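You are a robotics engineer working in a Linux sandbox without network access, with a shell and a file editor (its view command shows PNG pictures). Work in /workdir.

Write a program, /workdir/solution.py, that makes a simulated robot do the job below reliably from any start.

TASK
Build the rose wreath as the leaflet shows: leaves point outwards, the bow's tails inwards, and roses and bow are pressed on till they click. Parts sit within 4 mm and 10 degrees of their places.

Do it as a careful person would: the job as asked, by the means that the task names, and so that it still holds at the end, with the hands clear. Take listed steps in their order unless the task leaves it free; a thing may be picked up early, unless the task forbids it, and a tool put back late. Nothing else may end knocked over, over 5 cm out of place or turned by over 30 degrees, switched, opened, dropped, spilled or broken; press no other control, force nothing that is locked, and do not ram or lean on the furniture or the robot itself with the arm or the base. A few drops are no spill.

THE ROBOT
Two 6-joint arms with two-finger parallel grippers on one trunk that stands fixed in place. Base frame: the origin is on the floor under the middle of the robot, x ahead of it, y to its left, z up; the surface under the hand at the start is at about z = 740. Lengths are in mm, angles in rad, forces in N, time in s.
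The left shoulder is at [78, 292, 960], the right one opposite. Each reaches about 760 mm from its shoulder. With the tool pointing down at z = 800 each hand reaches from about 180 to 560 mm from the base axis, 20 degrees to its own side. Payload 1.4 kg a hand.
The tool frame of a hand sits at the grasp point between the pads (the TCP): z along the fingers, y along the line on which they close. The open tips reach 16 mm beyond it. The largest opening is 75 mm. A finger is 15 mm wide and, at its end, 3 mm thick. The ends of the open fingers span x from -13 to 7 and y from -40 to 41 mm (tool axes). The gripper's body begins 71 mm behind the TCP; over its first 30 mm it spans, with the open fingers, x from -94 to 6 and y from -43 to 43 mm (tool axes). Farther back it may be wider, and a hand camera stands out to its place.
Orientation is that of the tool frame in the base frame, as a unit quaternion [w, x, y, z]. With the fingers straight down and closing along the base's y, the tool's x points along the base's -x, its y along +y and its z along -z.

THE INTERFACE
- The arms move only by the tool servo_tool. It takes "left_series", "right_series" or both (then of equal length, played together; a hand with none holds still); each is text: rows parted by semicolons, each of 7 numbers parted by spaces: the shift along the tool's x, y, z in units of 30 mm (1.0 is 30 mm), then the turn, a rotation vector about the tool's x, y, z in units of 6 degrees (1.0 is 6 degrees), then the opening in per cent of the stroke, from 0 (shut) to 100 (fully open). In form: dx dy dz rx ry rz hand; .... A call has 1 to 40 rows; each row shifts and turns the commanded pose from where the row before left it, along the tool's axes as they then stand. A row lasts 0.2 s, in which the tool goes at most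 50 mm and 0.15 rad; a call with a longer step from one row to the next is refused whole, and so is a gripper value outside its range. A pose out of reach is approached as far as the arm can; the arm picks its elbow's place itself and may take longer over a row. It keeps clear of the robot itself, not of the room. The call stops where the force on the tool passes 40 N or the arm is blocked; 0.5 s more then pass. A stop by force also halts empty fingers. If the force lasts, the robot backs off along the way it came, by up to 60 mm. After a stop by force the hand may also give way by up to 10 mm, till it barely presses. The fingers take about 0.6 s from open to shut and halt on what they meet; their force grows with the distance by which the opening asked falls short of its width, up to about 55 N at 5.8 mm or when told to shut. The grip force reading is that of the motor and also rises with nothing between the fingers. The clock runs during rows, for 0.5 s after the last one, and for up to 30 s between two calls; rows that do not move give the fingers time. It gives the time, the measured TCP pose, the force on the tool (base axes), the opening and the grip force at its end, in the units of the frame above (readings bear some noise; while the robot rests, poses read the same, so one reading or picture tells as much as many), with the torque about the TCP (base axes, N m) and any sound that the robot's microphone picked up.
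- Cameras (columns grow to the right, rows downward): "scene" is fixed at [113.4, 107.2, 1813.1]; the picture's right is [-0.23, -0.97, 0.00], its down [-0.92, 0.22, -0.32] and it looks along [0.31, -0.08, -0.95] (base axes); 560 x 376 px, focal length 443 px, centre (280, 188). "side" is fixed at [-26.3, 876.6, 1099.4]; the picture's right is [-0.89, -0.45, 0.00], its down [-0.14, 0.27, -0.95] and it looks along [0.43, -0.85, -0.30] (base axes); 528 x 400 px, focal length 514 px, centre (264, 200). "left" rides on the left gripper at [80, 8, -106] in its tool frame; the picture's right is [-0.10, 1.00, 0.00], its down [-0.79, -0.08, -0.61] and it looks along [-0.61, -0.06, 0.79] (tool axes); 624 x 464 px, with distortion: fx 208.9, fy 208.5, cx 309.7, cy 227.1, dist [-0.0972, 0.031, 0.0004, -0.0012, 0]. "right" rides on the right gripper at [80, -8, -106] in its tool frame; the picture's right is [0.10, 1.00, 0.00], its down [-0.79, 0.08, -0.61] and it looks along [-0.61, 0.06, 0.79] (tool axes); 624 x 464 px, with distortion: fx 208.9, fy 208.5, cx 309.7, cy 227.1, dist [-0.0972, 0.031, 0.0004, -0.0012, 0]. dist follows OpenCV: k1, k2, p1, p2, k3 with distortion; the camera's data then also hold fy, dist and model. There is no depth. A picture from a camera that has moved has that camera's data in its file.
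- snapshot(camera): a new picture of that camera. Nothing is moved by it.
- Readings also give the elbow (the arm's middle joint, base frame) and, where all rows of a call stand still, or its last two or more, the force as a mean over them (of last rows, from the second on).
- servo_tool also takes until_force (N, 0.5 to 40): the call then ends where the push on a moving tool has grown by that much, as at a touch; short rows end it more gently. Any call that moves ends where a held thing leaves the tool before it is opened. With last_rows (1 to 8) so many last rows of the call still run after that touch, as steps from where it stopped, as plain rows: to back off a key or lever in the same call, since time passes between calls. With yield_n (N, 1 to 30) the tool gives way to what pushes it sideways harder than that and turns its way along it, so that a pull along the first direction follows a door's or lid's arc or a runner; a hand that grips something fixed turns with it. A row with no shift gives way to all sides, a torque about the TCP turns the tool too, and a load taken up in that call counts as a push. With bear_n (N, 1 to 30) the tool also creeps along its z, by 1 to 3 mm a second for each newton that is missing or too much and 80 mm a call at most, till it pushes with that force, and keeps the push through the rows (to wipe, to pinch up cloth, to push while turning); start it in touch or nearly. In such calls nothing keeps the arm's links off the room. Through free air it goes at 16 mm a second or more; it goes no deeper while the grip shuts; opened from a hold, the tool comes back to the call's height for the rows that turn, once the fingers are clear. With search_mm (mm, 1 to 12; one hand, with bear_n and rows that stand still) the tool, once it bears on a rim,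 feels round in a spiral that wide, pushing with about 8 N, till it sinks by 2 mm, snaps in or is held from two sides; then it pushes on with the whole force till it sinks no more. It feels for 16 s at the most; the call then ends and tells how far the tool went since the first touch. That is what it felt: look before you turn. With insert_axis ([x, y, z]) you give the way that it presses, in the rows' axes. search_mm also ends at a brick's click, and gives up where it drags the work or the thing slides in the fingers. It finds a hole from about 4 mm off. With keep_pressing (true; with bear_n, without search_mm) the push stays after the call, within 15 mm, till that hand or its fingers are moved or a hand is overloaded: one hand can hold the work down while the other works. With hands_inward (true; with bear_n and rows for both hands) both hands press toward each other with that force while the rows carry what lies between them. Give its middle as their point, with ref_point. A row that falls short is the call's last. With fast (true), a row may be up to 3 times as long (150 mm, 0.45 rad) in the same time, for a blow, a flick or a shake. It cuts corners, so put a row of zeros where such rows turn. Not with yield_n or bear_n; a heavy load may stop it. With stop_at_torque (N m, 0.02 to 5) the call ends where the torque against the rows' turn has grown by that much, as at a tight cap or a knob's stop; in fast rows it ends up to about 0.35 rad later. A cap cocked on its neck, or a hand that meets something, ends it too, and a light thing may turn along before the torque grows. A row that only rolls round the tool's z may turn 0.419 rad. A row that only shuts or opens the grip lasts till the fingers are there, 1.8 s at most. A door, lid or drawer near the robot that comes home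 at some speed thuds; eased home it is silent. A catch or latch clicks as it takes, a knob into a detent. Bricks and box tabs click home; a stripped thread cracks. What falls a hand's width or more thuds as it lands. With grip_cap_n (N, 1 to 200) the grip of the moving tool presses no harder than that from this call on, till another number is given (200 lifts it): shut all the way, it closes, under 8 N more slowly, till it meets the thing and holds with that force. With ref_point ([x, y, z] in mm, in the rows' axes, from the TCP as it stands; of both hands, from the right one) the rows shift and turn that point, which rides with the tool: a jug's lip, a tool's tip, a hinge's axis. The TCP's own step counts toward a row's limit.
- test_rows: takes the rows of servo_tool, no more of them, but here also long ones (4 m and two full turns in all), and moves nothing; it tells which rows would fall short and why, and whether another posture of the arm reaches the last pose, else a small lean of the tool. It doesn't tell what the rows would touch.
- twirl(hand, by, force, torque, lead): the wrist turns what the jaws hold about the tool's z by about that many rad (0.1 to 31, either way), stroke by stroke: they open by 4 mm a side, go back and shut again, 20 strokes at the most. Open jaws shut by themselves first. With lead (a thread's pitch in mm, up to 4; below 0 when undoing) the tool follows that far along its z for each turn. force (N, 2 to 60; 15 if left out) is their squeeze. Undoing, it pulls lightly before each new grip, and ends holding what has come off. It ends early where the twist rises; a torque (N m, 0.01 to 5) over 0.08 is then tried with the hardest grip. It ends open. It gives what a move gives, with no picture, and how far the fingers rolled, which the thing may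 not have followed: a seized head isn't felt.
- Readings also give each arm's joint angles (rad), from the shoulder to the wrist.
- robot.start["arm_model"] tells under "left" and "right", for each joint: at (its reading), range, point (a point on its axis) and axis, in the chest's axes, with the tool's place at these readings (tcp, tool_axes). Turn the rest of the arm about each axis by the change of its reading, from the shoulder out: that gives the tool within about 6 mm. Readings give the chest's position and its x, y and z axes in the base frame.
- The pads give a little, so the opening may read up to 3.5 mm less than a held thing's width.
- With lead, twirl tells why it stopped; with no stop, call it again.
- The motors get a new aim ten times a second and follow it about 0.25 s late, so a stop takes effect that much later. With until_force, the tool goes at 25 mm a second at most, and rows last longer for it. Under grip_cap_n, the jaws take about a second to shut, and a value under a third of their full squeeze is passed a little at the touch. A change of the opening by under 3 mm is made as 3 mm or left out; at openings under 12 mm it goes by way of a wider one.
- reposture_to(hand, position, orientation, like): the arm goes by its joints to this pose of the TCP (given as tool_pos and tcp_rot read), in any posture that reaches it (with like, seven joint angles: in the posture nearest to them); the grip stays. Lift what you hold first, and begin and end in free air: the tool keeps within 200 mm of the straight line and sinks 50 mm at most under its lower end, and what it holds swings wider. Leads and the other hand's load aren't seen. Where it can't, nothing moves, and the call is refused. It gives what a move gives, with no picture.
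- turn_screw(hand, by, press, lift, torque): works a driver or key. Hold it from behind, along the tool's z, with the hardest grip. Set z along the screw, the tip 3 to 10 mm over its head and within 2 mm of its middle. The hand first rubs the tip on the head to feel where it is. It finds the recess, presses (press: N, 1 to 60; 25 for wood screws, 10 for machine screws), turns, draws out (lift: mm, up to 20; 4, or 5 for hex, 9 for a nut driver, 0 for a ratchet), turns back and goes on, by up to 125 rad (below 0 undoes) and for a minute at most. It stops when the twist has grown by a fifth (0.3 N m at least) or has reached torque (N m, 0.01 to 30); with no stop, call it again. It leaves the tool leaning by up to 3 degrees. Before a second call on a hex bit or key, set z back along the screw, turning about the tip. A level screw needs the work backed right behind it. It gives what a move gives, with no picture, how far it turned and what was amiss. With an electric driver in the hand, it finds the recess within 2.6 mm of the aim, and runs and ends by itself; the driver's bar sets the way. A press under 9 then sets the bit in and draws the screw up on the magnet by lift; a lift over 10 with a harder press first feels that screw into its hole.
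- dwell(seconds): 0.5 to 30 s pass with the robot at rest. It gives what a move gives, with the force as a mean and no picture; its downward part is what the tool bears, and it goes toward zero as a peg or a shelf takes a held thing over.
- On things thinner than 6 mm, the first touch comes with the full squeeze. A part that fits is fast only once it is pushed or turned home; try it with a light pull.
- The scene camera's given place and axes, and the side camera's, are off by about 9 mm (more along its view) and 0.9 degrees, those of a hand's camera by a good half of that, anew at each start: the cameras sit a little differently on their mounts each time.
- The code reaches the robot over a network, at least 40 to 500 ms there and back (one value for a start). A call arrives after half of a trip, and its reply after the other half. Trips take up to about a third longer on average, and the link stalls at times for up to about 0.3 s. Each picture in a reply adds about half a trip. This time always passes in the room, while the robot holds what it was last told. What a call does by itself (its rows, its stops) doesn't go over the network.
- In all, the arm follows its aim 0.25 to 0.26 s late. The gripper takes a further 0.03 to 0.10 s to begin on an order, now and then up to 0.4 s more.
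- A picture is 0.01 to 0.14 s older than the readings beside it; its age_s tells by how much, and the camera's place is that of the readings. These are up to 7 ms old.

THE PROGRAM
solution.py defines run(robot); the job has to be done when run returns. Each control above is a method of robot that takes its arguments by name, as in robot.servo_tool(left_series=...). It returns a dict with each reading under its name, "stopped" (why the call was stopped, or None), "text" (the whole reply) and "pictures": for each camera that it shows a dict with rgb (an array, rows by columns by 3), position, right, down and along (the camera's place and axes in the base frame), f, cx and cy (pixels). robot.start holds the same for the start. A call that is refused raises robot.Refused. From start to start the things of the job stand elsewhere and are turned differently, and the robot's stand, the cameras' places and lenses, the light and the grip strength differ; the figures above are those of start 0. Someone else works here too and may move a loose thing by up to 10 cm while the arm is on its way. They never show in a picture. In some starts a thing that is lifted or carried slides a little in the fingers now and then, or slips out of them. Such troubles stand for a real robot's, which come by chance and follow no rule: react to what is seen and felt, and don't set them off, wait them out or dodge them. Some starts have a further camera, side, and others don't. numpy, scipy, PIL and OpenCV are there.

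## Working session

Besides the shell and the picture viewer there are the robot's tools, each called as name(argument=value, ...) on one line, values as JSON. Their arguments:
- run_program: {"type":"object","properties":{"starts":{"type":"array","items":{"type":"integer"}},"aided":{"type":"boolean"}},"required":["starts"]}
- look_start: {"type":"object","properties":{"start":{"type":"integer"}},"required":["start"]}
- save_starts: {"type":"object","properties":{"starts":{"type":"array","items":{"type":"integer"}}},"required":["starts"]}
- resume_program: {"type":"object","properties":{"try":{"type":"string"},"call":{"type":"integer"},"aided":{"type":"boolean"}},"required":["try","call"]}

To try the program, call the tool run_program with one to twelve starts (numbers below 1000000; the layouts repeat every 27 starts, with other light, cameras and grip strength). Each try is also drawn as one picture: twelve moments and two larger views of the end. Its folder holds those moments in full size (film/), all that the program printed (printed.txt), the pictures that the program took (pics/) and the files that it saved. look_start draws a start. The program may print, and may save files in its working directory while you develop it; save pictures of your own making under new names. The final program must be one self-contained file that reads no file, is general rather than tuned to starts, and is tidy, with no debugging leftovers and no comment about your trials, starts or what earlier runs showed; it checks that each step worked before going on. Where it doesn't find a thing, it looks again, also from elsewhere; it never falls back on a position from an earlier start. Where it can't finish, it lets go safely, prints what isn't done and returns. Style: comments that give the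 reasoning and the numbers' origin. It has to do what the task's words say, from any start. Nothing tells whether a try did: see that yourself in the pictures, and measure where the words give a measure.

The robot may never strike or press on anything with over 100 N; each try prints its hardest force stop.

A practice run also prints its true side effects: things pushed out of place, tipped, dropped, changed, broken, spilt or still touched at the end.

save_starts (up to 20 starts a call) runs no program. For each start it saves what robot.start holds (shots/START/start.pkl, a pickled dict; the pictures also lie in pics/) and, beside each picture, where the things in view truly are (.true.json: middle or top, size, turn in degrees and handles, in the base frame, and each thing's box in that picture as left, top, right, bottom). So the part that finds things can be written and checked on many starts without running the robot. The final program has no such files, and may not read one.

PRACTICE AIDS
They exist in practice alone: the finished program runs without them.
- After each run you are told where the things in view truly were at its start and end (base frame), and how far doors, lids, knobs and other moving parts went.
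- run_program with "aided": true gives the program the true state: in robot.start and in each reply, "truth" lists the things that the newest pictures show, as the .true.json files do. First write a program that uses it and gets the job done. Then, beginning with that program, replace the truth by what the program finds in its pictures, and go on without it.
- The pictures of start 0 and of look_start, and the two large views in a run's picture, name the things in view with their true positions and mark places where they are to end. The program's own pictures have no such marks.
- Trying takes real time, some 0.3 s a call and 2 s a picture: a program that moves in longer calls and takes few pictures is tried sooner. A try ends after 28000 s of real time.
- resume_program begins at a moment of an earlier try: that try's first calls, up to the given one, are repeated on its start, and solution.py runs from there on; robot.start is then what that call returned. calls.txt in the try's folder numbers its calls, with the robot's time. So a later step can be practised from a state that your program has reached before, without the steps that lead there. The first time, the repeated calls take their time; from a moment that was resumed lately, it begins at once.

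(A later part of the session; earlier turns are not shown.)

```bash
cd /workdir && cat src/h_bench.py src/i_wreath.py
```

```text
# ---------------------------------------------------------------- the bench: moving about and looking

class Part:
    """One of the sixteen parts; once it sits on an arc, its pose follows that arc's."""

    def __init__(self, kind, T):
        self.kind, self.shape, self.host, self.local = kind, SHAPES[kind], None, T
        self.seat, self.setbacks = None, 0
        self.failed = set()  # the arms and grips with which it could not be fitted

    @property
    def T(self):
        return self.local if self.host is None else self.host.T @ self.local

    @T.setter
    def T(self, T):
        self.local = T if self.host is None else inv(self.host.T) @ T

    @property
    def middle(self):
        return apply(self.T, self.shape.middle)


class Bench:
    """Both arms, and what is known of the table and the things on it."""

    def __init__(self, robot):
        self.robot = robot
        self.arms = [Arm(robot, "left"), Arm(robot, "right")]
        self.parts, self.ground, self.calibration, self.scene_pose = [], Heights(), None, None
        self.tints = {}  # for each camera, the colours of the table and of the boards

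    def other(self, arm):
        return self.arms[arm is self.arms[0]]

    def nearest_arm(self, point):
        return min(self.arms, key=lambda arm: np.linalg.norm(arm.kin.foot - point[:2]))

    def things(self, *skipped):
        skipped += tuple(arm.load for arm in self.arms)
        return [(part.shape, part.T) for part in self.parts if part not in skipped]

    def around(self, point, *skipped, radius=190):
        return [(shape, T) for shape, T in self.things(*skipped) if np.linalg.norm(apply(T, shape.middle) - point) < radius]

    def heights(self, *skipped):
        return self.ground.including(self.things(*skipped))

    def airspace(self):
        """The heights for moving about: a part, 33 mm high, may lie anywhere, since things get moved unseen."""
        return Heights(np.maximum(self.heights().top, np.minimum(self.ground.top, BOARD_TOP) + 33))

    # ---- moving

    def route(self, arm, goal, heights, balls=None):
        """The lowest free way to a pose: up, across with the joints turning evenly, and down."""
        start, seat = arm.tool, arm.seat()
        low, high = sorted((start[2, 3], goal[2, 3]))
        for level in (low, high, *(high + rise for rise in (12, 25, 40, 60, 90, 130, 190))):
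            first, last = (self.raised(arm, T, level) for T in (start, goal))
            ends = arm.kin.inverse(inv(seat) @ np.array([first, last]))
            if not arm.kin.reaches(ends[1]):
                continue
            count = int(np.abs((ends[1] - ends[0]) * [1, 1, 1, 0.8, 0.6, 0.6]).max() / 0.04) + 1
            swept = np.array([seat @ arm.kin.forward(q) for q in np.linspace(*ends, 2 * (count // 2) + 3)])
            even = swept.copy()
            even[:, 2, 3] = np.linspace(first[2, 3], last[2, 3], len(even))
            for across in (even, swept):
                # The tool strays by about a centimetre on the move.
                if arm.room(across).min() > min(-0.1, arm.room(start) - 0.01) and heights.free(across, max(arm.width, arm.opening * 0.75), 12, 7).all() \
                        and (not arm.load or heights.clears(across @ arm.hold, arm.load.shape.sparse, 14, 8).all()):
                    legs = [(start, first, line(start, first, 25)), (first, last, across[2::2]), (last, goal, line(last, goal, 25))]
                    legs = [arm.posture(leg) for A, B, leg in legs if gap(A, B)[0] + 100 * gap(A, B)[1] > 1]
                    least = balls and min(30, apart(arm_balls(arm, arm.q), balls) - 12)
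                    if not balls or all(apart(arm_balls(arm, q), balls) > least for leg in legs for q in leg):
                        return legs
        return None

    def raised(self, arm, T, level):
        """A pose lifted to a level; an arm that is nearly stretched out draws in as it rises."""
        rise, inward = max(0, level - T[2, 3]), unit(np.r_[arm.kin.foot - T[:2, 3], 0])
        options = np.array([shifted(T, rise * (UP + share * inward)) for share in (0, 0.25, 0.5, 0.8)])
        return options[np.minimum(arm.room(options), min(0, arm.room(T) - 0.01)).argmax()]

    def back_off(self, arm, heights, balls):
        """Rise out of a tight place, away from the other arm."""
        options = [line(arm.tool, shifted(arm.tool, 45.0 * way), 15) for way in grid([-2, -1, 0, 1, 2], [-2, -1, 0, 1, 2], [1, 2])]
        gaps = [min(apart(arm_balls(arm, q), balls) for q in arm.posture(path[2::2]))
                if arm.room(path[-1]) > 0 and heights.free(path[2:], arm.width).all() else -np.inf for path in options]
        if max(gaps) > min(30, apart(arm_balls(arm, arm.q), balls)):
            arm.go(options[np.argmax(gaps)][-1], step=20)

    def travel(self, arm, goal):
        """Bring an arm to a pose; the other one first makes way, unless it holds a part."""
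        other, heights = self.other(arm), self.airspace()
        if not other.load and goal is not arm.parking:
            with contextlib.suppress(Trouble):
                self.park(other)
        balls = arm_balls(other, other.q)
        legs = self.route(arm, goal, heights, balls)
        if legs is None:
            self.back_off(arm, heights, balls)
            legs = self.route(arm, goal, heights, balls)
        if legs is None:
            raise Trouble("no free way for the %s arm" % arm.side)
        for leg in legs:
            arm.follow(leg, rest=1)

    def park(self, arm):
        other = self.other(arm)
        if gap(arm.tool, arm.parking)[0] > 40:
            if not other.load and self.route(arm, arm.parking, self.airspace(), arm_balls(other, other.q)) is None:
                self.travel(other, other.parking)
            self.travel(arm, arm.parking)

    # ---- looking

    def snap(self, arm, learn=False):
        """A picture by a hand's camera; the boards' edges in it can refine the calibration."""
        reply = self.robot.snapshot(camera=arm.side)
        picture = reply["pictures"][arm.side]
        arm.note(camera_pose(picture) @ inv(arm.mount))
        view = View(picture, arm.camera(arm.q, arm.slack)[0], *self.tints.get(arm.side, ()))
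        view.arm, view.q, view.slack, view.width = arm, arm.q, arm.slack, arm.width
        view = view.behind([(hand_shape(round(each.width)), each.tool) for each in self.arms])
        if learn:
            self.calibration.measure(view.behind(self.things()))
            self.calibration.solve(1)
            view.T = arm.camera(arm.q, arm.slack)[0]
        note(self, view, reply)  #DEV
        return view

    def overview(self):
        """A picture by the scene camera, with both arms out of its way."""
        for arm in self.arms:
            self.park(arm)
        return View(self.robot.snapshot(camera="scene")["pictures"]["scene"], self.scene_pose, *self.tints.get("scene", ()))

    def viewpoints(self, arm, targets, distances, wish, heights):
        """Free poses from which the camera sees some points, the best first; wish gives the cost of each direction to look from."""
        target, other, sightlines = targets.mean(0), self.other(arm), self.heights()
        azimuth = np.arctan2(*(target[:2] - arm.kin.foot)[::-1])
        out, side, roll = grid(np.arange(-0.5, 1.3, 0.2), np.arange(-0.9, 0.91, 0.3), np.arange(-1.8, 1.9, 0.36)).T
        R = Rotation.from_euler("ZYX", np.c_[azimuth + 0 * out, -out, side]).as_matrix() @ \
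            Rotation.from_rotvec(np.outer(roll, UP)).as_matrix() @ TOOL_DOWN
        # The fingers hide the lower half of the picture; these directions lie in the upper one.
        sights = [distance * unit(np.array([a, b, 1.0])) for distance in distances for a in (-0.3, -0.12) for b in (-0.5, 0, 0.5)]
        T = np.concatenate([stack(R, target - R @ (arm.eye[:3, 3] + sight)) for sight in sights])
        T = T[arm.room(T) > 0.06]
        T = T[heights.free(T, 75, 20, 12)]
        if not len(T):
            return
        eyes, postures = (T @ arm.eye)[:, :3, 3], arm.posture(T)
        rays = targets[:, None] + (eyes[:, None] - targets)[:, :, None] * np.linspace(0.2, 1, 12)[:, None]
        blocked = rays[..., 2] < sightlines.under(rays, 4)
        balls = arm_balls(other, other.q)
        if other.load:  # the balls are made smaller, as what they hold has gaps
            blocked |= (np.linalg.norm(rays[..., None, :] - balls[0][1:], axis=-1) < 0.75 * balls[1][1:]).any(-1)
        hidden = blocked.any(2).mean(1)
        costs = wish(unit(eyes - target)) + np.linalg.norm(eyes - target, axis=1) / 250 + 0.08 * np.abs(postures - arm.q).max(1) + 4 * hidden
        for i in np.argsort(costs):
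            # A hand that is watched still has to sink and lean, hence the wide berth.
            if hidden[i] < 0.65 and (not other.load or apart(arm_balls(arm, postures[i]), balls) > 45):
                self.last = costs[i], hidden[i], np.linalg.norm(eyes[i] - target), unit(eyes[i] - target)  #DEV
                yield T[i]

    def stand(self, targets, wish, arms, distances=(165, 215, 290)):
        """Bring the first of some arms that can see some points to its viewpoint, and give that arm."""
        heights = self.airspace()
        for arm in arms:
            other = self.other(arm)
            for T in itertools.islice(self.viewpoints(arm, np.reshape(targets, (-1, 3)), distances, wish, heights), 0, 24, 4):
                if self.route(arm, T, heights, other.load and arm_balls(other, other.q)) is not None:
                    self.travel(arm, T)
                    return arm
        raise Trouble("no viewpoint")

    def close_views(self, point, count=2):
        """Pictures of a point from steeply above, and then from other sides."""
        arm, views = self.nearest_arm(point), []
        for _ in range(count):
            had = unit(np.reshape([view.T[:3, 3] - point for view in views], (-1, 3)))
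            wish = lambda ways: 3 * np.maximum(ways @ had.T - 0.6, 0).sum(1) + np.abs(ways[:, 2] - (0.65 if views else 0.9)) * (1 if views else 3)
            views.append(self.snap(self.stand(point, wish, [arm, self.other(arm)]), learn=True))
        return views

    # ---- getting to know the table

    def calibrate(self):
        """Find the two boards from above, learn the arms' errors from pictures of them, and map the table."""
        for arm in self.arms:
            arm.swing(arm.parking)
        scene, turns = self.overview(), np.arange(-24, 25, 2) * DEG
        first = find_board(scene, (280, -560), (620, 680), turns)[1]
        sides = ((-620, first[1] - 380), (first[1] + 380, 740))  # the gap between the boards is wider than the wreath
        second = max((find_board(scene, (280, low), (620, high), turns) for low, high in sides if low < high), key=lambda found: found[0])[1]
        boards = sorted((first, second), key=lambda place: -place[1])
        self.calibration, views = Calibration(self.arms, boards), []
        for arm, own in zip(self.arms, boards):
            for between_boards, distance, roll, out, side in Calibration.POSTURES:
                target = np.r_[np.mean(boards, 0)[:2] if between_boards else own[:2], TABLE]
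                azimuth = np.arctan2(*(target[:2] - arm.kin.foot)[::-1])
                R = np.array([rot_z(azimuth) @ rot_y(-out - more) @ rot_x(side * arm.sign) @ rot_z(roll * arm.sign) @ TOOL_DOWN
                              for more in np.arange(0, 0.8, 0.1)])
                T = stack(R, target - R @ (arm.eye[:3, 3] + distance * np.array([-0.2, 0, 0.98])))
                for reachable in T[arm.room(T) > 0.1][:1]:
                    arm.swing(reachable)
                    views.append(self.snap(arm))
            arm.swing(arm.parking)
        self.calibration.start(views)
        boards = self.calibration.boards
        guesses = [Guess(BOARD, lying(place), loose(1e-3, 1e-5), [scene], trust=on_top) for place in boards]
        fit(guesses, (12, 8, 5, 3, 2, 2), [loose(12, 0.016)])
        scene.T = self.scene_pose = guesses[0].views[0].T
        points = np.vstack([apply(lying(place, BOARD_TOP), at_height(grid(*[np.arange(-100, 101, 8)] * 2), 0)) for place in boards])
        for name, own in (("scene", [scene]), *((arm.side, [view for view in views if view.arm is arm]) for arm in self.arms)):
            board = np.median(np.concatenate([view.board_tints(points) for view in own]))
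            self.tints[name] = np.median([view.wood for view in own], 0), board
            for view in own:
                view.board = board
        self.ground = map_table([scene] + views, boards)
        for arm in self.arms:  # no picture shows the table under a parked hand, but there is room, as the hand is there
            under = self.ground.within(arm.parking[:3, 3], 200)
            self.ground.top[under] = np.minimum(self.ground.top[under], arm.parking[2, 3] - 60)
        return [scene] + views

    def missing(self):
        return [kind for kind, count in STOCK.items() for _ in range(count - sum(part.kind == kind for part in self.parts))]

    def recount(self, views):
        """Find missing parts in some pictures; whatever is doubtful in them gets a closer look."""
        find_parts(views, self.ground, self.things, self.missing, self.close_views, lambda kind, T: self.parts.append(Part(kind, T)))

    def hunt(self):
        """Look all over the table for missing parts."""
        views, boards = [self.overview()], self.calibration.boards
        for y in np.linspace(boards[0, 1] + 130, boards[1, 1] - 190, 4):
            for x in boards[:, 0].mean() + np.array([-130, 170]):
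                point = np.array([x, y, BOARD_TOP]) + np.r_[np.random.uniform(-30, 30, 2), 0]
                with contextlib.suppress(Trouble):
                    views.append(self.snap(self.stand(point, lambda ways: 3 - 3 * ways[:, 2], [self.nearest_arm(point)], (270, 330)), learn=True))
        self.recount(views)

    def inspect(self, part, hints=()):
        """Measure a loose part's pose from near by; if it is not there any more, look for it."""
        views = self.close_views(part.middle)
        for last in (False, True):
            near = [view.behind(self.around(part.middle, part)) for view in views]
            quality, _, T = search([part.kind], part.middle, 12, near, self.heights(part), [part.T, *hints])
            mark(views, "look %.2f" % quality, (part.kind, T))  #DEV
            if quality > (FOUND if last else SURE):
                part.T = T
                return
            if not last:
                views += self.close_views(part.middle, 3)[1:]
        self.parts.remove(part)
        self.recount(views)
        raise Trouble("the %s is not where it was" % NAMES[part.kind])
# ---------------------------------------------------------------- the wreath

# The leaves' tips reach to 133 mm from the ring's middle; more is cleared, as the ring slides while it is built.
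WREATH_RADIUS, PLACE_RADIUS = 135.0, 146.0
# The middles of the dovetail (towards the quarter before) and of the socket (towards the next one), on an arc.
# A joint can be pulled 2 mm apart; they coincide when it is half way.
JOINTS = {way: pose(rot_z(45 * way * DEG), [*polar(RING_MID, 45 * way, 0.5 * way - 6), 0]) for way in (-1, 1)}
JOINT_PLAY = loose([0.4, 0.7, 0.3], [0.01, 0.01, 0.02])


class Seat:
    """Where one part belongs: its quarter of the ring, counted anticlockwise from the loop, and its pose on that arc."""

    def __init__(self, kind, quarter, radius=None, degrees=0.0):
        self.kind, self.quarter, self.part = kind, quarter, None
        self.local = np.eye(4) if radius is None else pose(rot_z(degrees * DEG), [*polar(radius, degrees), RING_TOP])


def leaflet():
    """The leaflet's steps.  A leaf's x points outwards; so does the bow's, which turns its tails inwards."""
    plain = (1, 2, 3)
    return {"the looped arc": [Seat("looped", 0)],
            "the two side arcs": [Seat("plain", 1), Seat("plain", 3)],
            "the last arc": [Seat("plain", 2)],
            "the five leaves": [Seat("leaf", 0, SLOT_RADIUS, angle) for angle in SLOTS["looped"]]
            + [Seat("leaf", quarter, SLOT_RADIUS) for quarter in plain],
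            "the orange roses": [Seat("orange", quarter, RING_MID, PEGS["plain"][0]) for quarter in plain],
            "the white roses": [Seat("white", quarter, RING_MID, PEGS["plain"][1]) for quarter in plain],
            "the bow": [Seat("bow", 0, RING_MID)]}


def flattened(T):
    return lying([*T[:2, 3], heading_of(T)])


def distances(part, places):
    """How near a part comes to each of some places on the table."""
    return np.linalg.norm(apply(part.T, part.shape.sparse)[:, None, :2] - places, axis=2).min(0)


class Wreath:
    """What has been built so far, and where it lies."""

    def __init__(self, bench):
        self.bench, self.steps, self.site = bench, leaflet(), None
        self.seats = sum(self.steps.values(), [])

    @property
    def arcs(self):
        return {seat.quarter: seat.part for seat in self.seats if seat.part and seat.kind in ARCS}

    @property
    def frame(self):
        return self.arcs[0].T if self.arcs else self.site

    def undone(self):
        return [name for name, seats in self.steps.items() if not all(seat.part for seat in seats)]

    def neighbours(self, quarter):
        return {way: self.arcs[(quarter + way) % 4] for way in (-1, 1) if (quarter + way) % 4 in self.arcs}

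    def place(self, seat):
        """A seat's pose; that of an arc follows from its neighbours."""
        if seat.kind not in ARCS and seat.quarter in self.arcs:
            return self.arcs[seat.quarter].T @ seat.local
        options = [arc.T @ JOINTS[-way] @ inv(JOINTS[way]) for way, arc in self.neighbours(seat.quarter).items()]
        options = options or [self.frame @ pose(rot_z(seat.quarter * np.pi / 2))]
        return between(options[0], options[-1], 0.5) @ seat.local

    def holds(self, seat, T):
        """Whether a part with this pose sits in a seat, with some of the allowed 4 mm and 10 degrees to spare."""
        middle, place = pose(None, SHAPES[seat.kind].middle), self.place(seat)
        if seat.kind == "looped":  # it may lie anywhere near the place that was chosen
            return gap(T, flattened(T))[1] < 3 * DEG and abs((T @ middle)[2, 3] - TABLE - middle[2, 3]) < 3.2 and gap(T, place)[0] < 12
        distance, angle = gap(T @ middle, place @ middle)
        say("    holds", seat.kind, seat.quarter, (inv(place @ middle) @ T @ middle)[:3, 3], rotvec((inv(place) @ T)[:3, :3]) / DEG)  #DEV
        return distance < 3.2 and (np.arccos(min(T[2, 2], 1)) if seat.kind in ROSES else angle) < 8 * DEG

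    def fill(self, seat, part):
        T = part.T
        seat.part, part.seat, part.host = part, seat, None if seat.kind in ARCS else self.arcs[seat.quarter]
        part.T = flattened(T) if seat.kind in ARCS else T

    def empty(self, seat):
        part, T = seat.part, seat.part.T
        seat.part = part.seat = part.host = None
        part.T = T

    def choose_site(self):
        """A place between the boards, well within both arms' reach, from which few parts have to be cleared away."""
        boards = self.bench.calibration.boards
        places = grid(boards[:, 0].mean() + np.arange(-50, 71, 10), np.arange(boards[1, 1], boards[0, 1], 6))
        # A finger at the ring's outside needs 119 mm from its middle.
        costs = 0.5 * np.maximum(119 - self.bench.ground.room(places, TABLE), 0) + np.linalg.norm(places - [390, 40], axis=1) / 50
        for part in self.bench.parts:
            costs += (part.kind != "looped") * (distances(part, places) < PLACE_RADIUS) * (1 + 2 * part.setbacks)
        self.site = lying([*places[costs.argmin()], 0])

    def measure(self, views, part, T, spread, reaches):
        """Fit a part and the ring together, and update the ring; gives the part's guess and the ring's share of outline found.

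        The last camera is taken as exact, so that everything comes out as that arm reckons, whatever its small errors."""
        bench, middle = self.bench, self.frame[:3, 3]
        arcs = {quarter: arc for quarter, arc in self.arcs.items() if arc is not part}
        views = [view.behind(bench.around(middle, part, *arcs.values(), radius=240)) for view in views]
        ring = [(arc.shape, arc.T) for arc in arcs.values()]
        # One arc on another makes no edge to go by.
        guesses = [Guess(part.shape, T, spread, [view.behind(ring if part.kind in ARCS else []) for view in views])]
        for number, (shape, known) in enumerate(ring):
            hiding = [(part.shape, T)] + ring[:number] + ring[number + 1:]
            guesses.append(Guess(shape, flattened(known), loose([4, 4, 1.5], [0.005, 0.005, 0.04]), [view.behind(hiding) for view in views], middle))
        numbers = {quarter: number + 1 for number, quarter in enumerate(arcs)}
        ties = [(numbers[k], numbers[(k + 1) % 4], JOINTS[1], JOINTS[-1], JOINT_PLAY) for k in numbers if (k + 1) % 4 in numbers]
        fit(guesses, reaches, [loose(1.2, 0.003)] * (len(views) - 1) + [loose(0.01, 1e-5)], ties)
        share = sum(guess.met.sum() for guess in guesses[1:]) / max(sum(guess.shown.sum() for guess in guesses[1:]), 10) if arcs else 1
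        moved = [twist(arc.T, guess.T, arc.middle)[[0, 1, 2]].round(1) for arc, guess in zip(arcs.values(), guesses[1:])]  #DEV
        say("    measure", (twist(T, guesses[0].T, apply(T, part.shape.middle)) / ([1] * 3 + [DEG] * 3)), guesses[0].met.round(), guesses[0].shown.round(), "ring %.2f" % share, *moved)  #DEV
        if share > 0.4:
            for arc, guess in zip(arcs.values(), guesses[1:]):
                arc.T = guess.T
        mark(guesses[0].views, "measure", (part.kind, guesses[0].T), *[(arc.kind, arc.T) for arc in arcs.values()])  #DEV
        return guesses[0], share

    def relocate(self, views):
        """Find the wreath again after it has been shifted as a whole."""
        middle, rng = self.frame[:3, 3], np.random.default_rng()
        best, spread = np.eye(4)[None], np.array([60, 60, 0.3])
        for blur in (8, 5, 3, 1.5, 0):
            x, y, turn = (rng.normal(size=(1500, 3)) * spread).T
            R = Rotation.from_rotvec(np.outer(turn, UP)).as_matrix()
            moves = best[rng.integers(len(best), size=1500)] @ stack(R, middle - R @ middle + np.c_[x, y, 0 * x])
            scores = sum(cover(seat.part.shape, views, middle, blur)(moves @ seat.part.T) for seat in self.seats if seat.part)
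            best, spread = moves[np.argsort(-scores)[:10]], spread / 2.5
        for arc in self.arcs.values():
            arc.T = best[0] @ arc.T
```

```bash
cd /workdir && cat src/j_fitting.py src/k_build.py
```

```text
# ---------------------------------------------------------------- fitting one part

ROUGH, FINE = (8, 5, 3, 2, 2), (5, 3, 2, 2)  # how far from an outline edges are looked for, in pixels, round by round


def slip(arm, size):
    """The covariance of a held part's move: it mostly slides between the pads, or turns about the line on which they close."""
    M = freedoms(arm.tool @ pose(None, [0, 0, 8]), apply(arm.tool @ arm.hold, arm.load.shape.middle))
    return M @ loose([size, size / 2, size], np.array([0.03, 0.06, 0.03]) * size) @ M.T


def held_pose(arm, views):
    """The held part's guess; if it is not where it was in the fingers, other poses are tried."""
    shape, spread, best = arm.load.shape, slip(arm, 2), None
    for attempt, move in enumerate(np.random.default_rng().multivariate_normal(np.zeros(6), 5 * spread, 30)):
        T = arm.tool @ arm.hold
        guess = Guess(shape, nudge(T, move * (attempt > 0), apply(T, shape.middle)), spread, views)
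        fit([guess], ROUGH)
        best = max(best or guess, guess, key=lambda each: each.share * each.met.sum())
        if attempt in (0, 10, 20) and best.share > 0.6:
            break
    say("    held", attempt, twist(arm.tool @ arm.hold, best.T, apply(best.T, shape.middle)) / ([1] * 3 + [DEG] * 3), best.met.round(), best.shown.round())  #DEV
    mark(views, "held %.2f" % best.share, (arm.load.kind, best.T))  #DEV
    return best


def offsets(count, spacing):
    """Aims for one attempt after another: the middle twice, then a spiral round it."""
    numbers = np.maximum(np.arange(count) - 1, 0)
    return spacing * np.sqrt(numbers)[:, None] * np.c_[np.cos(2.4 * numbers), np.sin(2.4 * numbers), 0 * numbers]


def leaf_tilt(side, share=1.0):
    """A leaf goes in with its blades raised and one side down, so that a corner of its tab leads."""
    return rot_y(-20 * DEG * share) @ rot_x(20 * DEG * share * side)


class Fitting:
    """Brings a held part into its seat.  The arm can place it to a millimetre or so, which the fits only just allow;
    so both cameras measure it against the ring before each attempt, and its depth afterwards tells whether it went in."""

    def __init__(self, wreath, arm, seat):
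        self.wreath, self.bench, self.arm, self.seat = wreath, wreath.bench, arm, seat
        self.part, self.witness = arm.load, None

    @property
    def now(self):
        return self.arm.tool @ self.arm.hold

    def go(self, T, within=None, step=4.0, touching=False):
        self.arm.go(T @ inv(self.arm.hold), within, step, touching)

    def arrive(self, T, points):
        """Carry the part to a pose over its seat, and have the other hand's camera watch it and some points from the side."""
        bench, other = self.bench, self.bench.other(self.arm)
        bench.travel(self.arm, T @ inv(self.arm.hold))
        points = np.vstack([points, np.add(points, 22 * UP)])
        own = unit((self.arm.tool @ self.arm.eye)[:3, 3] - points.mean(0))
        with contextlib.suppress(Trouble):  # one camera will do if it must
            self.witness = bench.stand(points, lambda ways: 2.5 * (ways @ own) ** 2 + 2.5 * np.abs(ways[:, 2] - 0.55), [other], (215, 265, 320, 390))
        say("   witness", *(np.round(x, 1) for x in (bench.last if self.witness else [])), "own", own)  #DEV
        self.gauge(2.0, ROUGH)

    def views(self):
        return [self.bench.snap(arm) for arm in (self.witness, self.arm) if arm]

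    def gauge(self, doubt=0.7, reaches=FINE):
        """Measure the part in the fingers, where it may have slid by so many mm, and the ring."""
        arm, views = self.arm, self.views()
        guess, ring = self.wreath.measure(views, self.part, self.now, slip(arm, doubt), reaches)
        if ring < 0.4:
            self.wreath.relocate([view.behind([(self.part.shape, self.now)]) for view in views])
            self.wreath.measure(views, self.part, self.now, slip(arm, doubt), ROUGH)
            raise Trouble("the wreath has moved")
        if guess.share < 0.5:
            guess, _ = self.wreath.measure(views, self.part, held_pose(arm, guess.views).T, slip(arm, 2), ROUGH)
        if guess.share < 0.3:
            raise Trouble("the %s is not seen in the fingers" % NAMES[self.part.kind])
        arm.hold = inv(arm.tool) @ guess.T

    # ---- arcs

    def arc_pose(self, heights, pinned, offset):
        """The pose with its two joints at these heights over their places, one of them exactly over its own."""
        place, neighbours = self.wreath.place(self.seat), self.wreath.neighbours(self.seat.quarter)
        ends = {way: (neighbours[way].T @ JOINTS[-way] if way in neighbours else place @ JOINTS[way])[:3, 3] + heights[way] * UP for way in JOINTS}
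        chord, own = unit(ends[1] - ends[-1]), (JOINTS[1] - JOINTS[-1])[:3, 3]
        R = rot_z(np.arctan2(chord[1], chord[0])) @ rot_y(-np.arcsin(chord[2])) @ rot_z(-np.arctan2(own[1], own[0]))
        return pose(R, ends[pinned] + offset - R @ JOINTS[pinned][:3, 3])

    def join_arc(self):
        """Lower the arc half way into one joint after the other, then right down.  An end that waits is kept clear by a tilt."""
        ways, clear, half = list(self.wreath.neighbours(self.seat.quarter)), RING_TOP + 2.2, 6.5
        joint = lambda way: self.wreath.neighbours(self.seat.quarter)[way].T @ JOINTS[-way]
        over = shifted(self.wreath.place(self.seat), (clear + 12) * UP)
        self.arrive(over, [joint(way)[:3, 3] + RING_TOP * UP for way in ways])
        waiting = ways
        for offset in offsets(5 + 4 * len(ways), 0.6):
            way = waiting[0]
            offset = offset - 0.5 * way * joint(way)[:3, 1]  # the dovetail is chamfered, but the arcs' ends are not
            far = (clear + 9, clear) if -way in waiting else (half + 1, half) if -way in ways else (clear, half)
            self.go(self.arc_pose({way: clear + 1, -way: far[0]}, way, offset), 1.0)
            self.gauge()
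            self.go(self.arc_pose({way: clear, -way: far[0]}, way, offset), 0.7)
            say("   arc over", way, offset, (inv(joint(way)) @ self.now @ JOINTS[way])[:3, 3])  #DEV
            self.go(self.arc_pose({way: half, -way: far[1]}, way, offset), step=2, touching=True)
            self.gauge(1.0, ROUGH)
            say("   arc down", *[(inv(joint(w)) @ self.now @ JOINTS[w])[:3, 3] for w in ways], self.arm.force)  #DEV
            waiting = [each for each in ways if (self.now @ JOINTS[each] - joint(each))[2, 3] > RING_TOP - 3.3]
            if not waiting:
                return self.go(self.arc_pose({-1: -1, 1: -1}, way, 0), step=2, touching=True)
        raise Trouble("the arc does not go into its joint")

    # ---- leaves

    def plant_leaf(self, side):
        """The tab has only half a millimetre of play.  Tilted, its lowest corner finds the slot from 1.5 mm off,
        slides down into the slot's own corner and sinks by 3 mm; only then is it raised upright."""
        arm, mirror, top = self.arm, np.array([1, side, 1]), 0.0
        corner, slot_corner = np.array([-1.2, -2.95 * side, -TAB]), np.array([-1.75, -3.55 * side, 0])

        def at(x, y, z, share=1.0):
            R = leaf_tilt(side, share)
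            return self.wreath.place(self.seat) @ pose(R, slot_corner + mirror * [x, y, z] - R @ corner)

        def where():
            return (apply(inv(self.wreath.place(self.seat)) @ self.now, corner) - slot_corner) * mirror

        def push(force, *poses):
            """More than some 4 N would turn the leaf in the fingers; more than 1 N sideways would drag it out again."""
            path = np.vstack([line(A @ inv(arm.hold), B @ inv(arm.hold), 0.8) for A, B in zip((self.now,) + poses, poses)])
            strain = arm.strain(apply(self.now, corner), self.wreath.place(self.seat)[:3, :3] @ (mirror * force))
            arm.follow(arm.posture(path) + np.outer(ramp(np.arange(1, len(path) + 1) / len(path), 0.5, 1), strain), touching=True)
            self.gauge(1.0, ROUGH)
            say("   leaf", force, where())  #DEV
            return where()

        self.arrive(at(2, 3.6, 18), self.wreath.place(self.seat)[:3, 3] + 4 * UP)
        for x, y, _ in offsets(10, 0.8) + [1.9, 3.6, 0]:
            self.go(at(x, y, 4.5), 1.2)
            self.gauge()
            self.go(at(x, y, 2.5), 0.7)
            say("   leaf over", where())  #DEV
            x, y, z = push([-0.45, -0.45, -1.8], at(x, y, -1.5), at(x - 0.9, y - 2.5, -3.2))
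            if z < top - 1.3:
                x, y, z = push([-0.2, -0.2, -1.2], *(at(x - 0.25 * k, y - 0.25 * k, z - 0.7 * k, 1 - k / 3) for k in (1, 2, 3)))
            for _ in range(3):
                if -9 < z < -4:
                    x, y, z = push([0, 0, -1], at(x, y, -TAB - 1, 0))
            if z < -4:
                return
            top = np.clip(z, top, 2)  # where the arc's top is felt to be
            self.go(shifted(self.now, (5 - z) * UP))
        raise Trouble("the leaf does not go into its slot")

    # ---- roses and bow

    def press_on(self, T):
        """Set the socket on the peg, where it sinks to a detent 2 mm short of home, and press till it clicks."""
        host = self.wreath.arcs[self.seat.quarter]
        local = inv(host.T) @ T
        at = lambda offset: shifted(host.T @ local, offset)
        self.arrive(at(45 * UP), T[:3, 3] + 10 * UP)  # from this height the hand's own camera still sees the peg
        self.arm.clicked = False
        for offset in offsets(9, 0.8):
            self.go(at(offset + 11.5 * UP), 1.0, step=6)
            self.gauge()
            self.go(at(offset + 10 * UP), 0.7)
            say("   peg over", (self.now - at(0))[:3, 3])  #DEV
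            self.go(at(offset + 1.5 * UP), step=2, touching=True)
            say("   peg down", (self.now - at(0))[:3, 3], self.arm.force)  #DEV
            if (self.now - at(0))[2, 3] < 4.5:  # on top of the peg it stays at 7 mm
                self.arm.press(self.now[:3, 3], (8, 14, 20, 26, 32))
            if self.arm.clicked:
                return
        raise Trouble("the %s does not click on" % NAMES[self.part.kind])
# ---------------------------------------------------------------- the job

class Builder:
    """Always works on the leaflet's first unfinished step, one move at a time, from what is known just then."""

    def __init__(self, robot):
        self.bench = Bench(robot)
        self.wreath = Wreath(self.bench)
        self.part = self.origin = None  # the part last handled, and the tool's pose where it was picked up
        self.obstacle = None  # a part that keeps the fingers from another one
        self.mishaps = 0  # with the part that is now in the fingers

    def loose_parts(self):
        return [part for part in self.bench.parts if not part.seat]

    def in_the_way(self, part):
        radius = WREATH_RADIUS if self.wreath.arcs else PLACE_RADIUS
        return part is self.obstacle or distances(part, self.wreath.frame[None, :2, 3])[0] < radius and part.setbacks < 4

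    # ---- planning

    def ways(self, part):
        """All the ways to fit a part: the seat, a leaf's low side, and the poses to go through."""
        seats = [seat for seat in self.wreath.seats if seat.kind == part.kind and not seat.part]
        step = next(seats for seats in self.wreath.steps.values() if any(seat.kind == part.kind and not seat.part for seat in seats))
        places = [(seat, self.wreath.place(seat)) for seat in seats if seat in step]
        if part.kind == "looped":  # any heading will do at which the loop lies on the table
            turned = np.array([places[0][1] @ pose(rot_z(angle * DEG)) for angle in range(0, 360, 15)])
            return [(seats[0], 0, [T]) for T in turned[self.bench.ground.clears(turned, part.shape.sparse, 14, -1)]]
        if part.kind == "leaf":
            tab = pose(None, [0, 0, -TAB])
            return [(seat, side, [T @ pose(leaf_tilt(side)) @ inv(tab), T]) for seat, T in places for side in (-1, 1)]
        return [(seat, 0, [T]) for seat, T in places]

    def planner(self, part, direct):
        bench, middle = self.bench, self.wreath.frame[:3, 3]
        heights, boards = bench.heights(part), bench.calibration.boards
        reserved = Heights(heights.top.copy(), heights.table)
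        reserved.top[reserved.within(middle, PLACE_RADIUS + 6)] = TABLE + 50
        # Parts are put down on, between or just behind the boards, where nothing else is kept.
        places = grid(boards[:, 0].mean() + np.arange(-130, 231, 12), np.arange(boards[1, 1] - 110, boards[0, 1] + 110, 12))
        room = np.maximum(reserved.room(places, TABLE), reserved.room(places, BOARD_TOP))
        size = np.ptp(part.shape.sparse[:, :2], axis=0).max() / 2
        costs = np.where(room > min(size + 4, 40), ramp(room, size + 35, size) + np.linalg.norm(places - middle[:2], axis=1) / 400, np.inf)
        if part is self.obstacle:
            costs[np.linalg.norm(places - part.middle[:2], axis=1) < 100] = np.inf
        spots = []
        while len(spots) < 14 and np.isfinite(costs.min()):
            spots.append([*places[costs.argmin()], costs.min()])
            costs[np.linalg.norm(places - spots[-1][:2], axis=1) < 65] = np.inf
        ways = self.ways(part)
        return ways, Planner(bench.arms, part, np.array([way[2] for way in ways]), direct, heights, reserved, np.reshape(spots, (-1, 3)))

    # ---- taking and leaving

    def pick(self, arm, part, grasp, T):
        bench, grasps = self.bench, grasps_of(part.kind)
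        arm.opening = grasps.needs[grasp] / 0.75
        bench.travel(arm, T @ pose(None, [0, 0, -APPROACH]))
        guess = Guess(part.shape, part.T, loose(1.5, 0.015), [bench.snap(arm).behind(bench.around(part.middle, part))])
        fit([guess], ROUGH)
        say("    before", twist(part.T, guess.T, part.middle)[:3], guess.met.round(), guess.shown.round())  #DEV
        mark(guess.views, "before", (part.kind, guess.T))  #DEV
        if guess.share < 0.35 and guess.shown.sum() > 40:
            raise Trouble("the %s has been moved" % NAMES[part.kind])
        T = self.origin = guess.T @ inv(part.T) @ T
        arm.go(T @ pose(None, [0, 0, -APPROACH / 2]), 2.5, step=10)
        arm.go(T, 1.5, step=6)
        arm.grip(0)
        say("    width", arm.width, grasps.widths[grasp], (inv(T) @ arm.tool)[:3, 3])  #DEV
        arm.load, arm.hold, arm.grasp, self.mishaps = part, inv(grasps.held[grasp].astype(float)), grasp, 0
        if abs(arm.width + 1 - grasps.widths[grasp]) < 5:  # the pads give a little
            arm.go(bench.raised(arm, arm.tool, arm.tool[2, 3] + 30), step=8)
            guess = held_pose(arm, [bench.snap(arm)])
            if guess.share > 0.35 or guess.shown.sum() < 40:
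                arm.hold = inv(arm.tool) @ guess.T
                return
            arm.go(shifted(T, UP), step=6)
        part.failed.add((arm.side, grasps.grip[grasp]))
        self.release(arm)
        raise Trouble("the %s was not gripped well" % NAMES[part.kind])

    def release(self, arm):
        part = arm.load
        part.T = arm.tool @ arm.hold
        arm.grip(max(grasps_of(part.kind).needs[arm.grasp], arm.width + 10))
        arm.load = None
        arm.go(arm.tool @ pose(None, [0, 0, -APPROACH]), step=8)

    def put_down(self, arm, T):
        self.bench.travel(arm, self.bench.raised(arm, T, T[2, 3] + 20))
        arm.go(shifted(T, 5 * UP), 2.5, step=8)
        arm.go(T, step=3, touching=True)
        self.release(arm)

    def fetch(self, kind, seats):
        """Choose a part, one that is in the way if there is any, look at it closely and pick it up."""
        wreath, parts = self.wreath, self.loose_parts()
        parts = [part for part in parts if part.kind != kind and self.in_the_way(part)] or [part for part in parts if part.kind == kind]
        if not parts:
            self.part = None
            self.bench.hunt()
            if any(part.kind == kind for part in self.loose_parts()):
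                return
            raise Trouble("no %s is found" % NAMES[kind])
        # The farthest part goes first, while there are the most seats to choose from.
        part = self.part = min(parts, key=lambda part: (part is not self.obstacle, part.setbacks // 2, part is not self.part, not self.in_the_way(part),
                                                        -np.linalg.norm(part.middle - wreath.frame[:3, 3])))
        say("FETCH", part.kind, part.middle, "tilt %.0f" % (np.arccos(min(part.T[2, 2], 1)) / DEG))  #DEV
        near = [seat for seat in seats if seat.kind == part.kind and kind in ("plain", "leaf")
                and np.linalg.norm(apply(wreath.place(seat), part.shape.middle) - part.middle) < 40]
        self.bench.inspect(part, [wreath.place(seat) for seat in near])
        for seat in near:  # after a mishap it may be in its place all the same
            if wreath.holds(seat, part.T):
                return wreath.fill(seat, part)
        cost, arm, grasp, T = self.planner(part, part.kind == kind and part is not self.obstacle)[1].plan()
        if arm is None:
            near = [each for each in self.loose_parts() if each is not part and distances(each, part.middle[None, :2])[0] < 110]
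            self.obstacle = min(near, key=lambda each: distances(each, part.middle[None, :2])[0] + 30 * each.setbacks, default=None)
            raise Trouble("no grasp for the %s" % NAMES[part.kind])
        say("  plan %.1f" % cost, arm.side, "grip", grasps_of(part.kind).grip[grasp], "cost %.1f" % grasps_of(part.kind).costs[grasp], "lean %.0f" % (np.arccos(-T[2, 2]) / DEG), "room %.2f" % arm.room(T), "at", part.middle)  #DEV
        self.pick(arm, part, grasp, T)

    def bring(self, arm, kind):
        """Fit the held part if it is due and can be fitted as it is held; else put it down where it can be taken better."""
        part, wreath = arm.load, self.wreath
        ways, planner = self.planner(part, part.kind == kind and part is not self.obstacle and self.mishaps < 2)
        cost, _, T, number = planner.deliver(arm, np.array([arm.grasp]), inv(arm.hold)[None], np.zeros(1))
        say("  BRING %.1f" % cost, "seat", None if number is None else (ways[number][0].quarter, ways[number][1]), *([] if T is None else [T[:3, 3], "lean %.0f" % (np.arccos(-T[2, 2]) / DEG), "room %.2f" % arm.room(T)]))  #DEV
        if not np.isfinite(cost) or self.mishaps > 3:
            self.put_down(arm, shifted(self.origin, UP))
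            raise Trouble("no place for the %s" % NAMES[part.kind])
        if number is None:
            self.obstacle, part.setbacks = None, part.setbacks + 0.5
            return self.put_down(arm, T)
        seat, side, _ = ways[number]
        fitting = Fitting(wreath, arm, seat)
        if kind == "looped":
            wreath.site = T @ arm.hold
            self.put_down(arm, T)
            self.bench.inspect(part)
        else:
            part.failed.add((arm.side, grasps_of(kind).grip[arm.grasp]))  # only matters if it has to be taken again
            if kind == "plain":
                fitting.join_arc()
            elif kind == "leaf":
                fitting.plant_leaf(side)
            else:
                fitting.press_on(T @ arm.hold)
            self.release(arm)
            part.T = wreath.measure(fitting.views(), part, part.T, loose(2, 0.06), ROUGH)[0].T
        clicked = kind not in ARCS + ("leaf",)
        if not wreath.holds(seat, part.T) and not clicked:
            raise Trouble("the %s does not sit in its place" % NAMES[kind])
        wreath.fill(seat, part)

    # ---- the whole

    def review(self):
        """Look the finished wreath over; a leaf that is no longer in its place is planted again."""
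        wreath = self.wreath
        for quarter, arc in wreath.arcs.items():
            views = self.bench.close_views(arc.middle)
            for seat in wreath.seats:
                if seat.quarter == quarter and seat.part:
                    guess, _ = wreath.measure(views, seat.part, seat.part.T, loose(2, 0.06), ROUGH)
                    if guess.share < 0.3 or not wreath.holds(seat, guess.T) and seat.kind != "looped":
                        print("In doubt: the %s on quarter %d." % (NAMES[seat.kind], quarter))
                        if seat.kind == "leaf":
                            wreath.empty(seat)

    def recover(self):
        """Open a hand that has lost its part; that part is looked for below it."""
        for arm in self.bench.arms:
            if arm.dropped and arm.load:
                part, T = arm.load, arm.tool @ arm.hold
                part.T = resting(part.shape, T[None, :3, :3], apply(T, part.shape.middle)[None, :2], self.bench.ground)[0]
                arm.load = None
                arm.grip(min(grasps_of(part.kind).needs[arm.grasp], 75))
                self.bench.inspect(part)
            arm.dropped = False

    def advance(self):
        """Make one move; tells whether there is more to do."""
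        wreath = self.wreath
        self.recover()
        if not wreath.undone():
            self.review()
            return bool(wreath.undone())
        seats = [seat for seat in wreath.steps[wreath.undone()[0]] if not seat.part]
        holding = [arm for arm in self.bench.arms if arm.load]
        if holding:
            self.bring(holding[0], seats[0].kind)
        else:
            if not wreath.arcs:
                wreath.choose_site()
            self.fetch(seats[0].kind, seats)
        return True

    def survey(self):
        self.bench.recount(self.bench.calibrate())
        for _ in range(2):
            if self.bench.missing():
                self.bench.hunt()

    def build(self):
        setbacks = 0
        while setbacks < 40 and not (self.part and self.part.setbacks > 10):
            checkpoint(self)  #DEV
            try:
                if not self.advance():
                    return
            except Trouble as trouble:
                print("Setback:", trouble)
                say("SETBACK", trouble)  #DEV
                setbacks, self.mishaps = setbacks + (1 if self.part else 10), self.mishaps + 1
                if self.part:
                    self.part.setbacks += 1

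    def finish(self):
        """Let go of any part where it came from, and take both hands away."""
        for arm in self.bench.arms:
            with contextlib.suppress(Trouble):
                if arm.load:
                    self.put_down(arm, shifted(self.origin, UP))
        for arm in self.bench.arms:
            with contextlib.suppress(Trouble):
                self.bench.park(arm)
        print("Not done: " + ", ".join(self.wreath.undone()) + "." if self.wreath.undone() else "The wreath is built.")


def run(robot):
    builder = Builder(robot)
    try:
        builder.survey()
        builder.build()
    except (Trouble, robot.Refused) as trouble:
        print("Stopped:", trouble)
    builder.finish()
```

```bash
cd /workdir && cat exps/dev.py; cat exps/x.py; cat build.py; cat ed.py; cat log.sh; cat seen.py; cat tmp/t1.py
```

```text
import pickle,time,os,json,traceback,resource
np.set_printoptions(precision=1,suppress=True,linewidth=250)
class Counted:
    def __init__(s,r,n=0): s.r,s.n,s.start,s.Refused,s.truth=r,n,r.start,r.Refused,r.start.get('truth')
    def __getattr__(s,name):
        f=getattr(s.r,name)
        def g(**k):
            s.n+=1; r=f(**k)
            if r.get('truth'): s.truth=r['truth']
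            odd=[l for l in r['text'].split('\n') if l and not l.startswith(('left','right','chest','clock'))]
            if odd and name!='snapshot': say('  !!',str(odd)[:300])
            return r
        return g
ROBOT=None
def say(*a):
    with open('log.txt','a') as f: print('%4d'%ROBOT.n,*a,file=f)
def note(b,view,reply): view.picture['call']=ROBOT.n; view.picture['cam']=view.arm.side
def mark(views,tag,*items):
    with open('marks.pkl','ab') as f:
        for v in views:
            if 'call' in v.picture: pickle.dump(dict(call=v.picture['call'],cam=v.picture['cam'],T=v.T,hidden=cv2.imencode('.png',v.hidden)[1],wood=v.wood,board=v.board,tag=tag,items=[i for i in items if i[0]]),f)
class Pk(pickle.Pickler):
    def persistent_id(s,o):
        if o is ROBOT: return 'robot'
        if isinstance(o,Shape): return 'S'+next(k for k in SHAPES if SHAPES[k] is o)
        if isinstance(o,type) and o.__module__==__name__: return 'C'+o.__name__
class Un(pickle.Unpickler):
    def persistent_load(s,p): return ROBOT if p=='robot' else SHAPES[p[1:]] if p[0]=='S' else globals()[p[1:]]
def checkpoint(b):
    import gzip
    b.bench.ground.grown={}
    with gzip.open('state%d.pkl'%ROBOT.n,'wb',1) as f: Pk(f).dump(b)
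    say('--- cpu %.0f real %.0f mem %d'%(time.process_time(),time.time()-T0,resource.getrusage(0).ru_maxrss/1024))
def restore(path):
    import gzip
    b=Un(gzip.open(path,'rb')).load()
    for a in b.bench.arms:
        u=b.bench.ground.within(a.parking[:3,3],200); b.bench.ground.top[u]=np.minimum(b.bench.ground.top[u],870)
        if a.load: grasps_of(a.load.kind).opening(np.array([a.grasp]))
    return b
T0=time.time(); RESUME=None; STOP=None
def run(robot):
    global ROBOT
    cv2.setNumThreads(1)
    ROBOT=Counted(robot,RESUME[1] if RESUME else 0)
    try:
        if RESUME: b=restore('/workdir/runs/%s/state%d.pkl'%RESUME)
        else: b=Builder(ROBOT); b.survey(); say('missing',b.bench.missing())
        if STOP:
            adv=Builder.advance; Builder.advance=lambda s:not STOP(s) and adv(s)
        b.build(); checkpoint(b)
        if not STOP: b.finish()
    except SystemExit: pass
    except Exception: print(traceback.format_exc()[-300:]); say(traceback.format_exc())
RESUME=('037_start0',540)
STOP=lambda b:ROBOT.n>1100
import glob,sys
src=''
for f in sorted(glob.glob('/workdir/src/*.py')): src+=open(f).read().rstrip('\n')+'\n\n\n'
for f in sys.argv[1:]: src+=open(f).read().rstrip('\n')+'\n\n\n'
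open('/workdir/solution.py','w').write(src.rstrip('\n')+'\n')
compile(src,'solution.py','exec')
lib=''.join(open(f).read()+'\n\n' for f in sorted(glob.glob('/workdir/src/*.py')))
open('/workdir/lib.py','w').write(lib)
def sub(f,a,b):
    import glob
    f=glob.glob('/workdir/src/%s_*.py'%f)[0] if '/' not in f else f
    s=open(f).read(); assert s.count(a)==1,(f,s.count(a),a); open(f,'w').write(s.replace(a,b))
def swap(f,start,end,new):
    import glob
    f=glob.glob('/workdir/src/%s_*.py'%f)[0]
    s=open(f).read(); assert s.count(start)==1,(f,start); a=s.index(start); b=s.index(end,a+1) if end else len(s); open(f,'w').write(s[:a]+new+s[b:])
# log.sh RUN [grep -E pattern] : log without the routine lines
grep -v -E "^ *[0-9]+ +(find|--- cpu|measure|holds|before|width|held 0|settle)" /workdir/runs/$1/log.txt | grep -E "${2:-.}" | cut -c1-${3:-170} | sed -E 's/  +/ /g'
import sys,os
from dev import *
def marks(run):
    out=[]
    with open(f'/workdir/runs/{run}/marks.pkl','rb') as f:
        while True:
            try: out.append(pickle.load(f))
            except EOFError: return out
def picture(run,call,cam=None):
    snaps=[int(l.split()[0]) for l in open(f'/workdir/runs/{run}/calls.txt') if 'snapshot' in l]
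    files=sorted(glob.glob(f'/workdir/runs/{run}/pics/*.png'),key=lambda f:int(os.path.basename(f).split('_')[0]))
    base=files[snaps.index(call)-len(snaps)][:-4]; assert cam is None or base.endswith(cam),base
    p=json.load(open(base+'.json')); p['rgb']=cv2.imread(base+'.png')[...,::-1].copy(); return p
def overlay(v,items,X,size,W=310):
    im,f=zoom(v.picture,X,size,W,v.T,True); im=gamma(im,.7)
    for sh,T in items:
        c=sh.outline(v,T)[0]
        if len(c):
            for u in f(apply(T,sh.marks[c])): cv2.circle(im,tuple((u*16).astype(int)),9,(255,0,255),-1,cv2.LINE_AA,4)
    return im
if __name__=='__main__':
    # seen.py run size(0=auto) calls(a-b,c,...) [cols] [focus x,y,z]: zoomed overlays of marked pictures
    run=sys.argv[1]; size=float(sys.argv[2]); cols=int(sys.argv[4]) if len(sys.argv)>4 else 4; ims=[]
    spans=[[int(x) for x in s.split('-')] for s in sys.argv[3].split(',')]
    for l in {(l['call'],l['tag'][:4]):l for l in marks(run)}.values():
        if len(sys.argv)>6 and not l['tag'].startswith(sys.argv[6]): continue
        if not l['items'] or not any(s[0]<=l['call']<=s[-1] for s in spans): continue
        v=View(picture(run,l['call'],l['cam']),l['T']); k,T=l['items'][0]
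        im=overlay(v,[(SHAPES[k],T) for k,T in l['items']],apply(T,eval(sys.argv[5]) if len(sys.argv)>5 and sys.argv[5]!='-' else SHAPES[k].middle),size or (190 if k in('plain','looped') else 90),1400//cols); cv2.putText(im,'%d %s %s'%(l['call'],l['cam'][0],l['tag']),(4,16),0,.5,(0,255,255),1); ims.append(im)
    montage(ims[:24],'/workdir/tmp/seen.png',cols)
from seen import *
ms={(l['call'],l['tag'][:4]):l for l in marks('043_start0')}
ims=[]
for c in (666,669,893,909,923,945,1049,1102):
    ls=[ms[c,'meas'],ms[c+1,'meas']]
    vs=[View(picture('043_start0',l['call']),l['T']) for l in ls]
    T=ls[0]['items'][0][1]
    out=[]
    for d in (-4,0,4):
        ray=unit(T[:3,3]-vs[1].T[:3,3])
        g=Guess(SHAPES['leaf'],shifted(T,d*ray),loose(2,0.06),vs,trust=lambda p:p[:,0]<8); fit([g],ROUGH)
        out.append('%s %s'%((inv(T)@g.T@[0,0,-TAB,1])[:3].round(1),g.met.round()))
    print(c,*out,g.shown.round())
```

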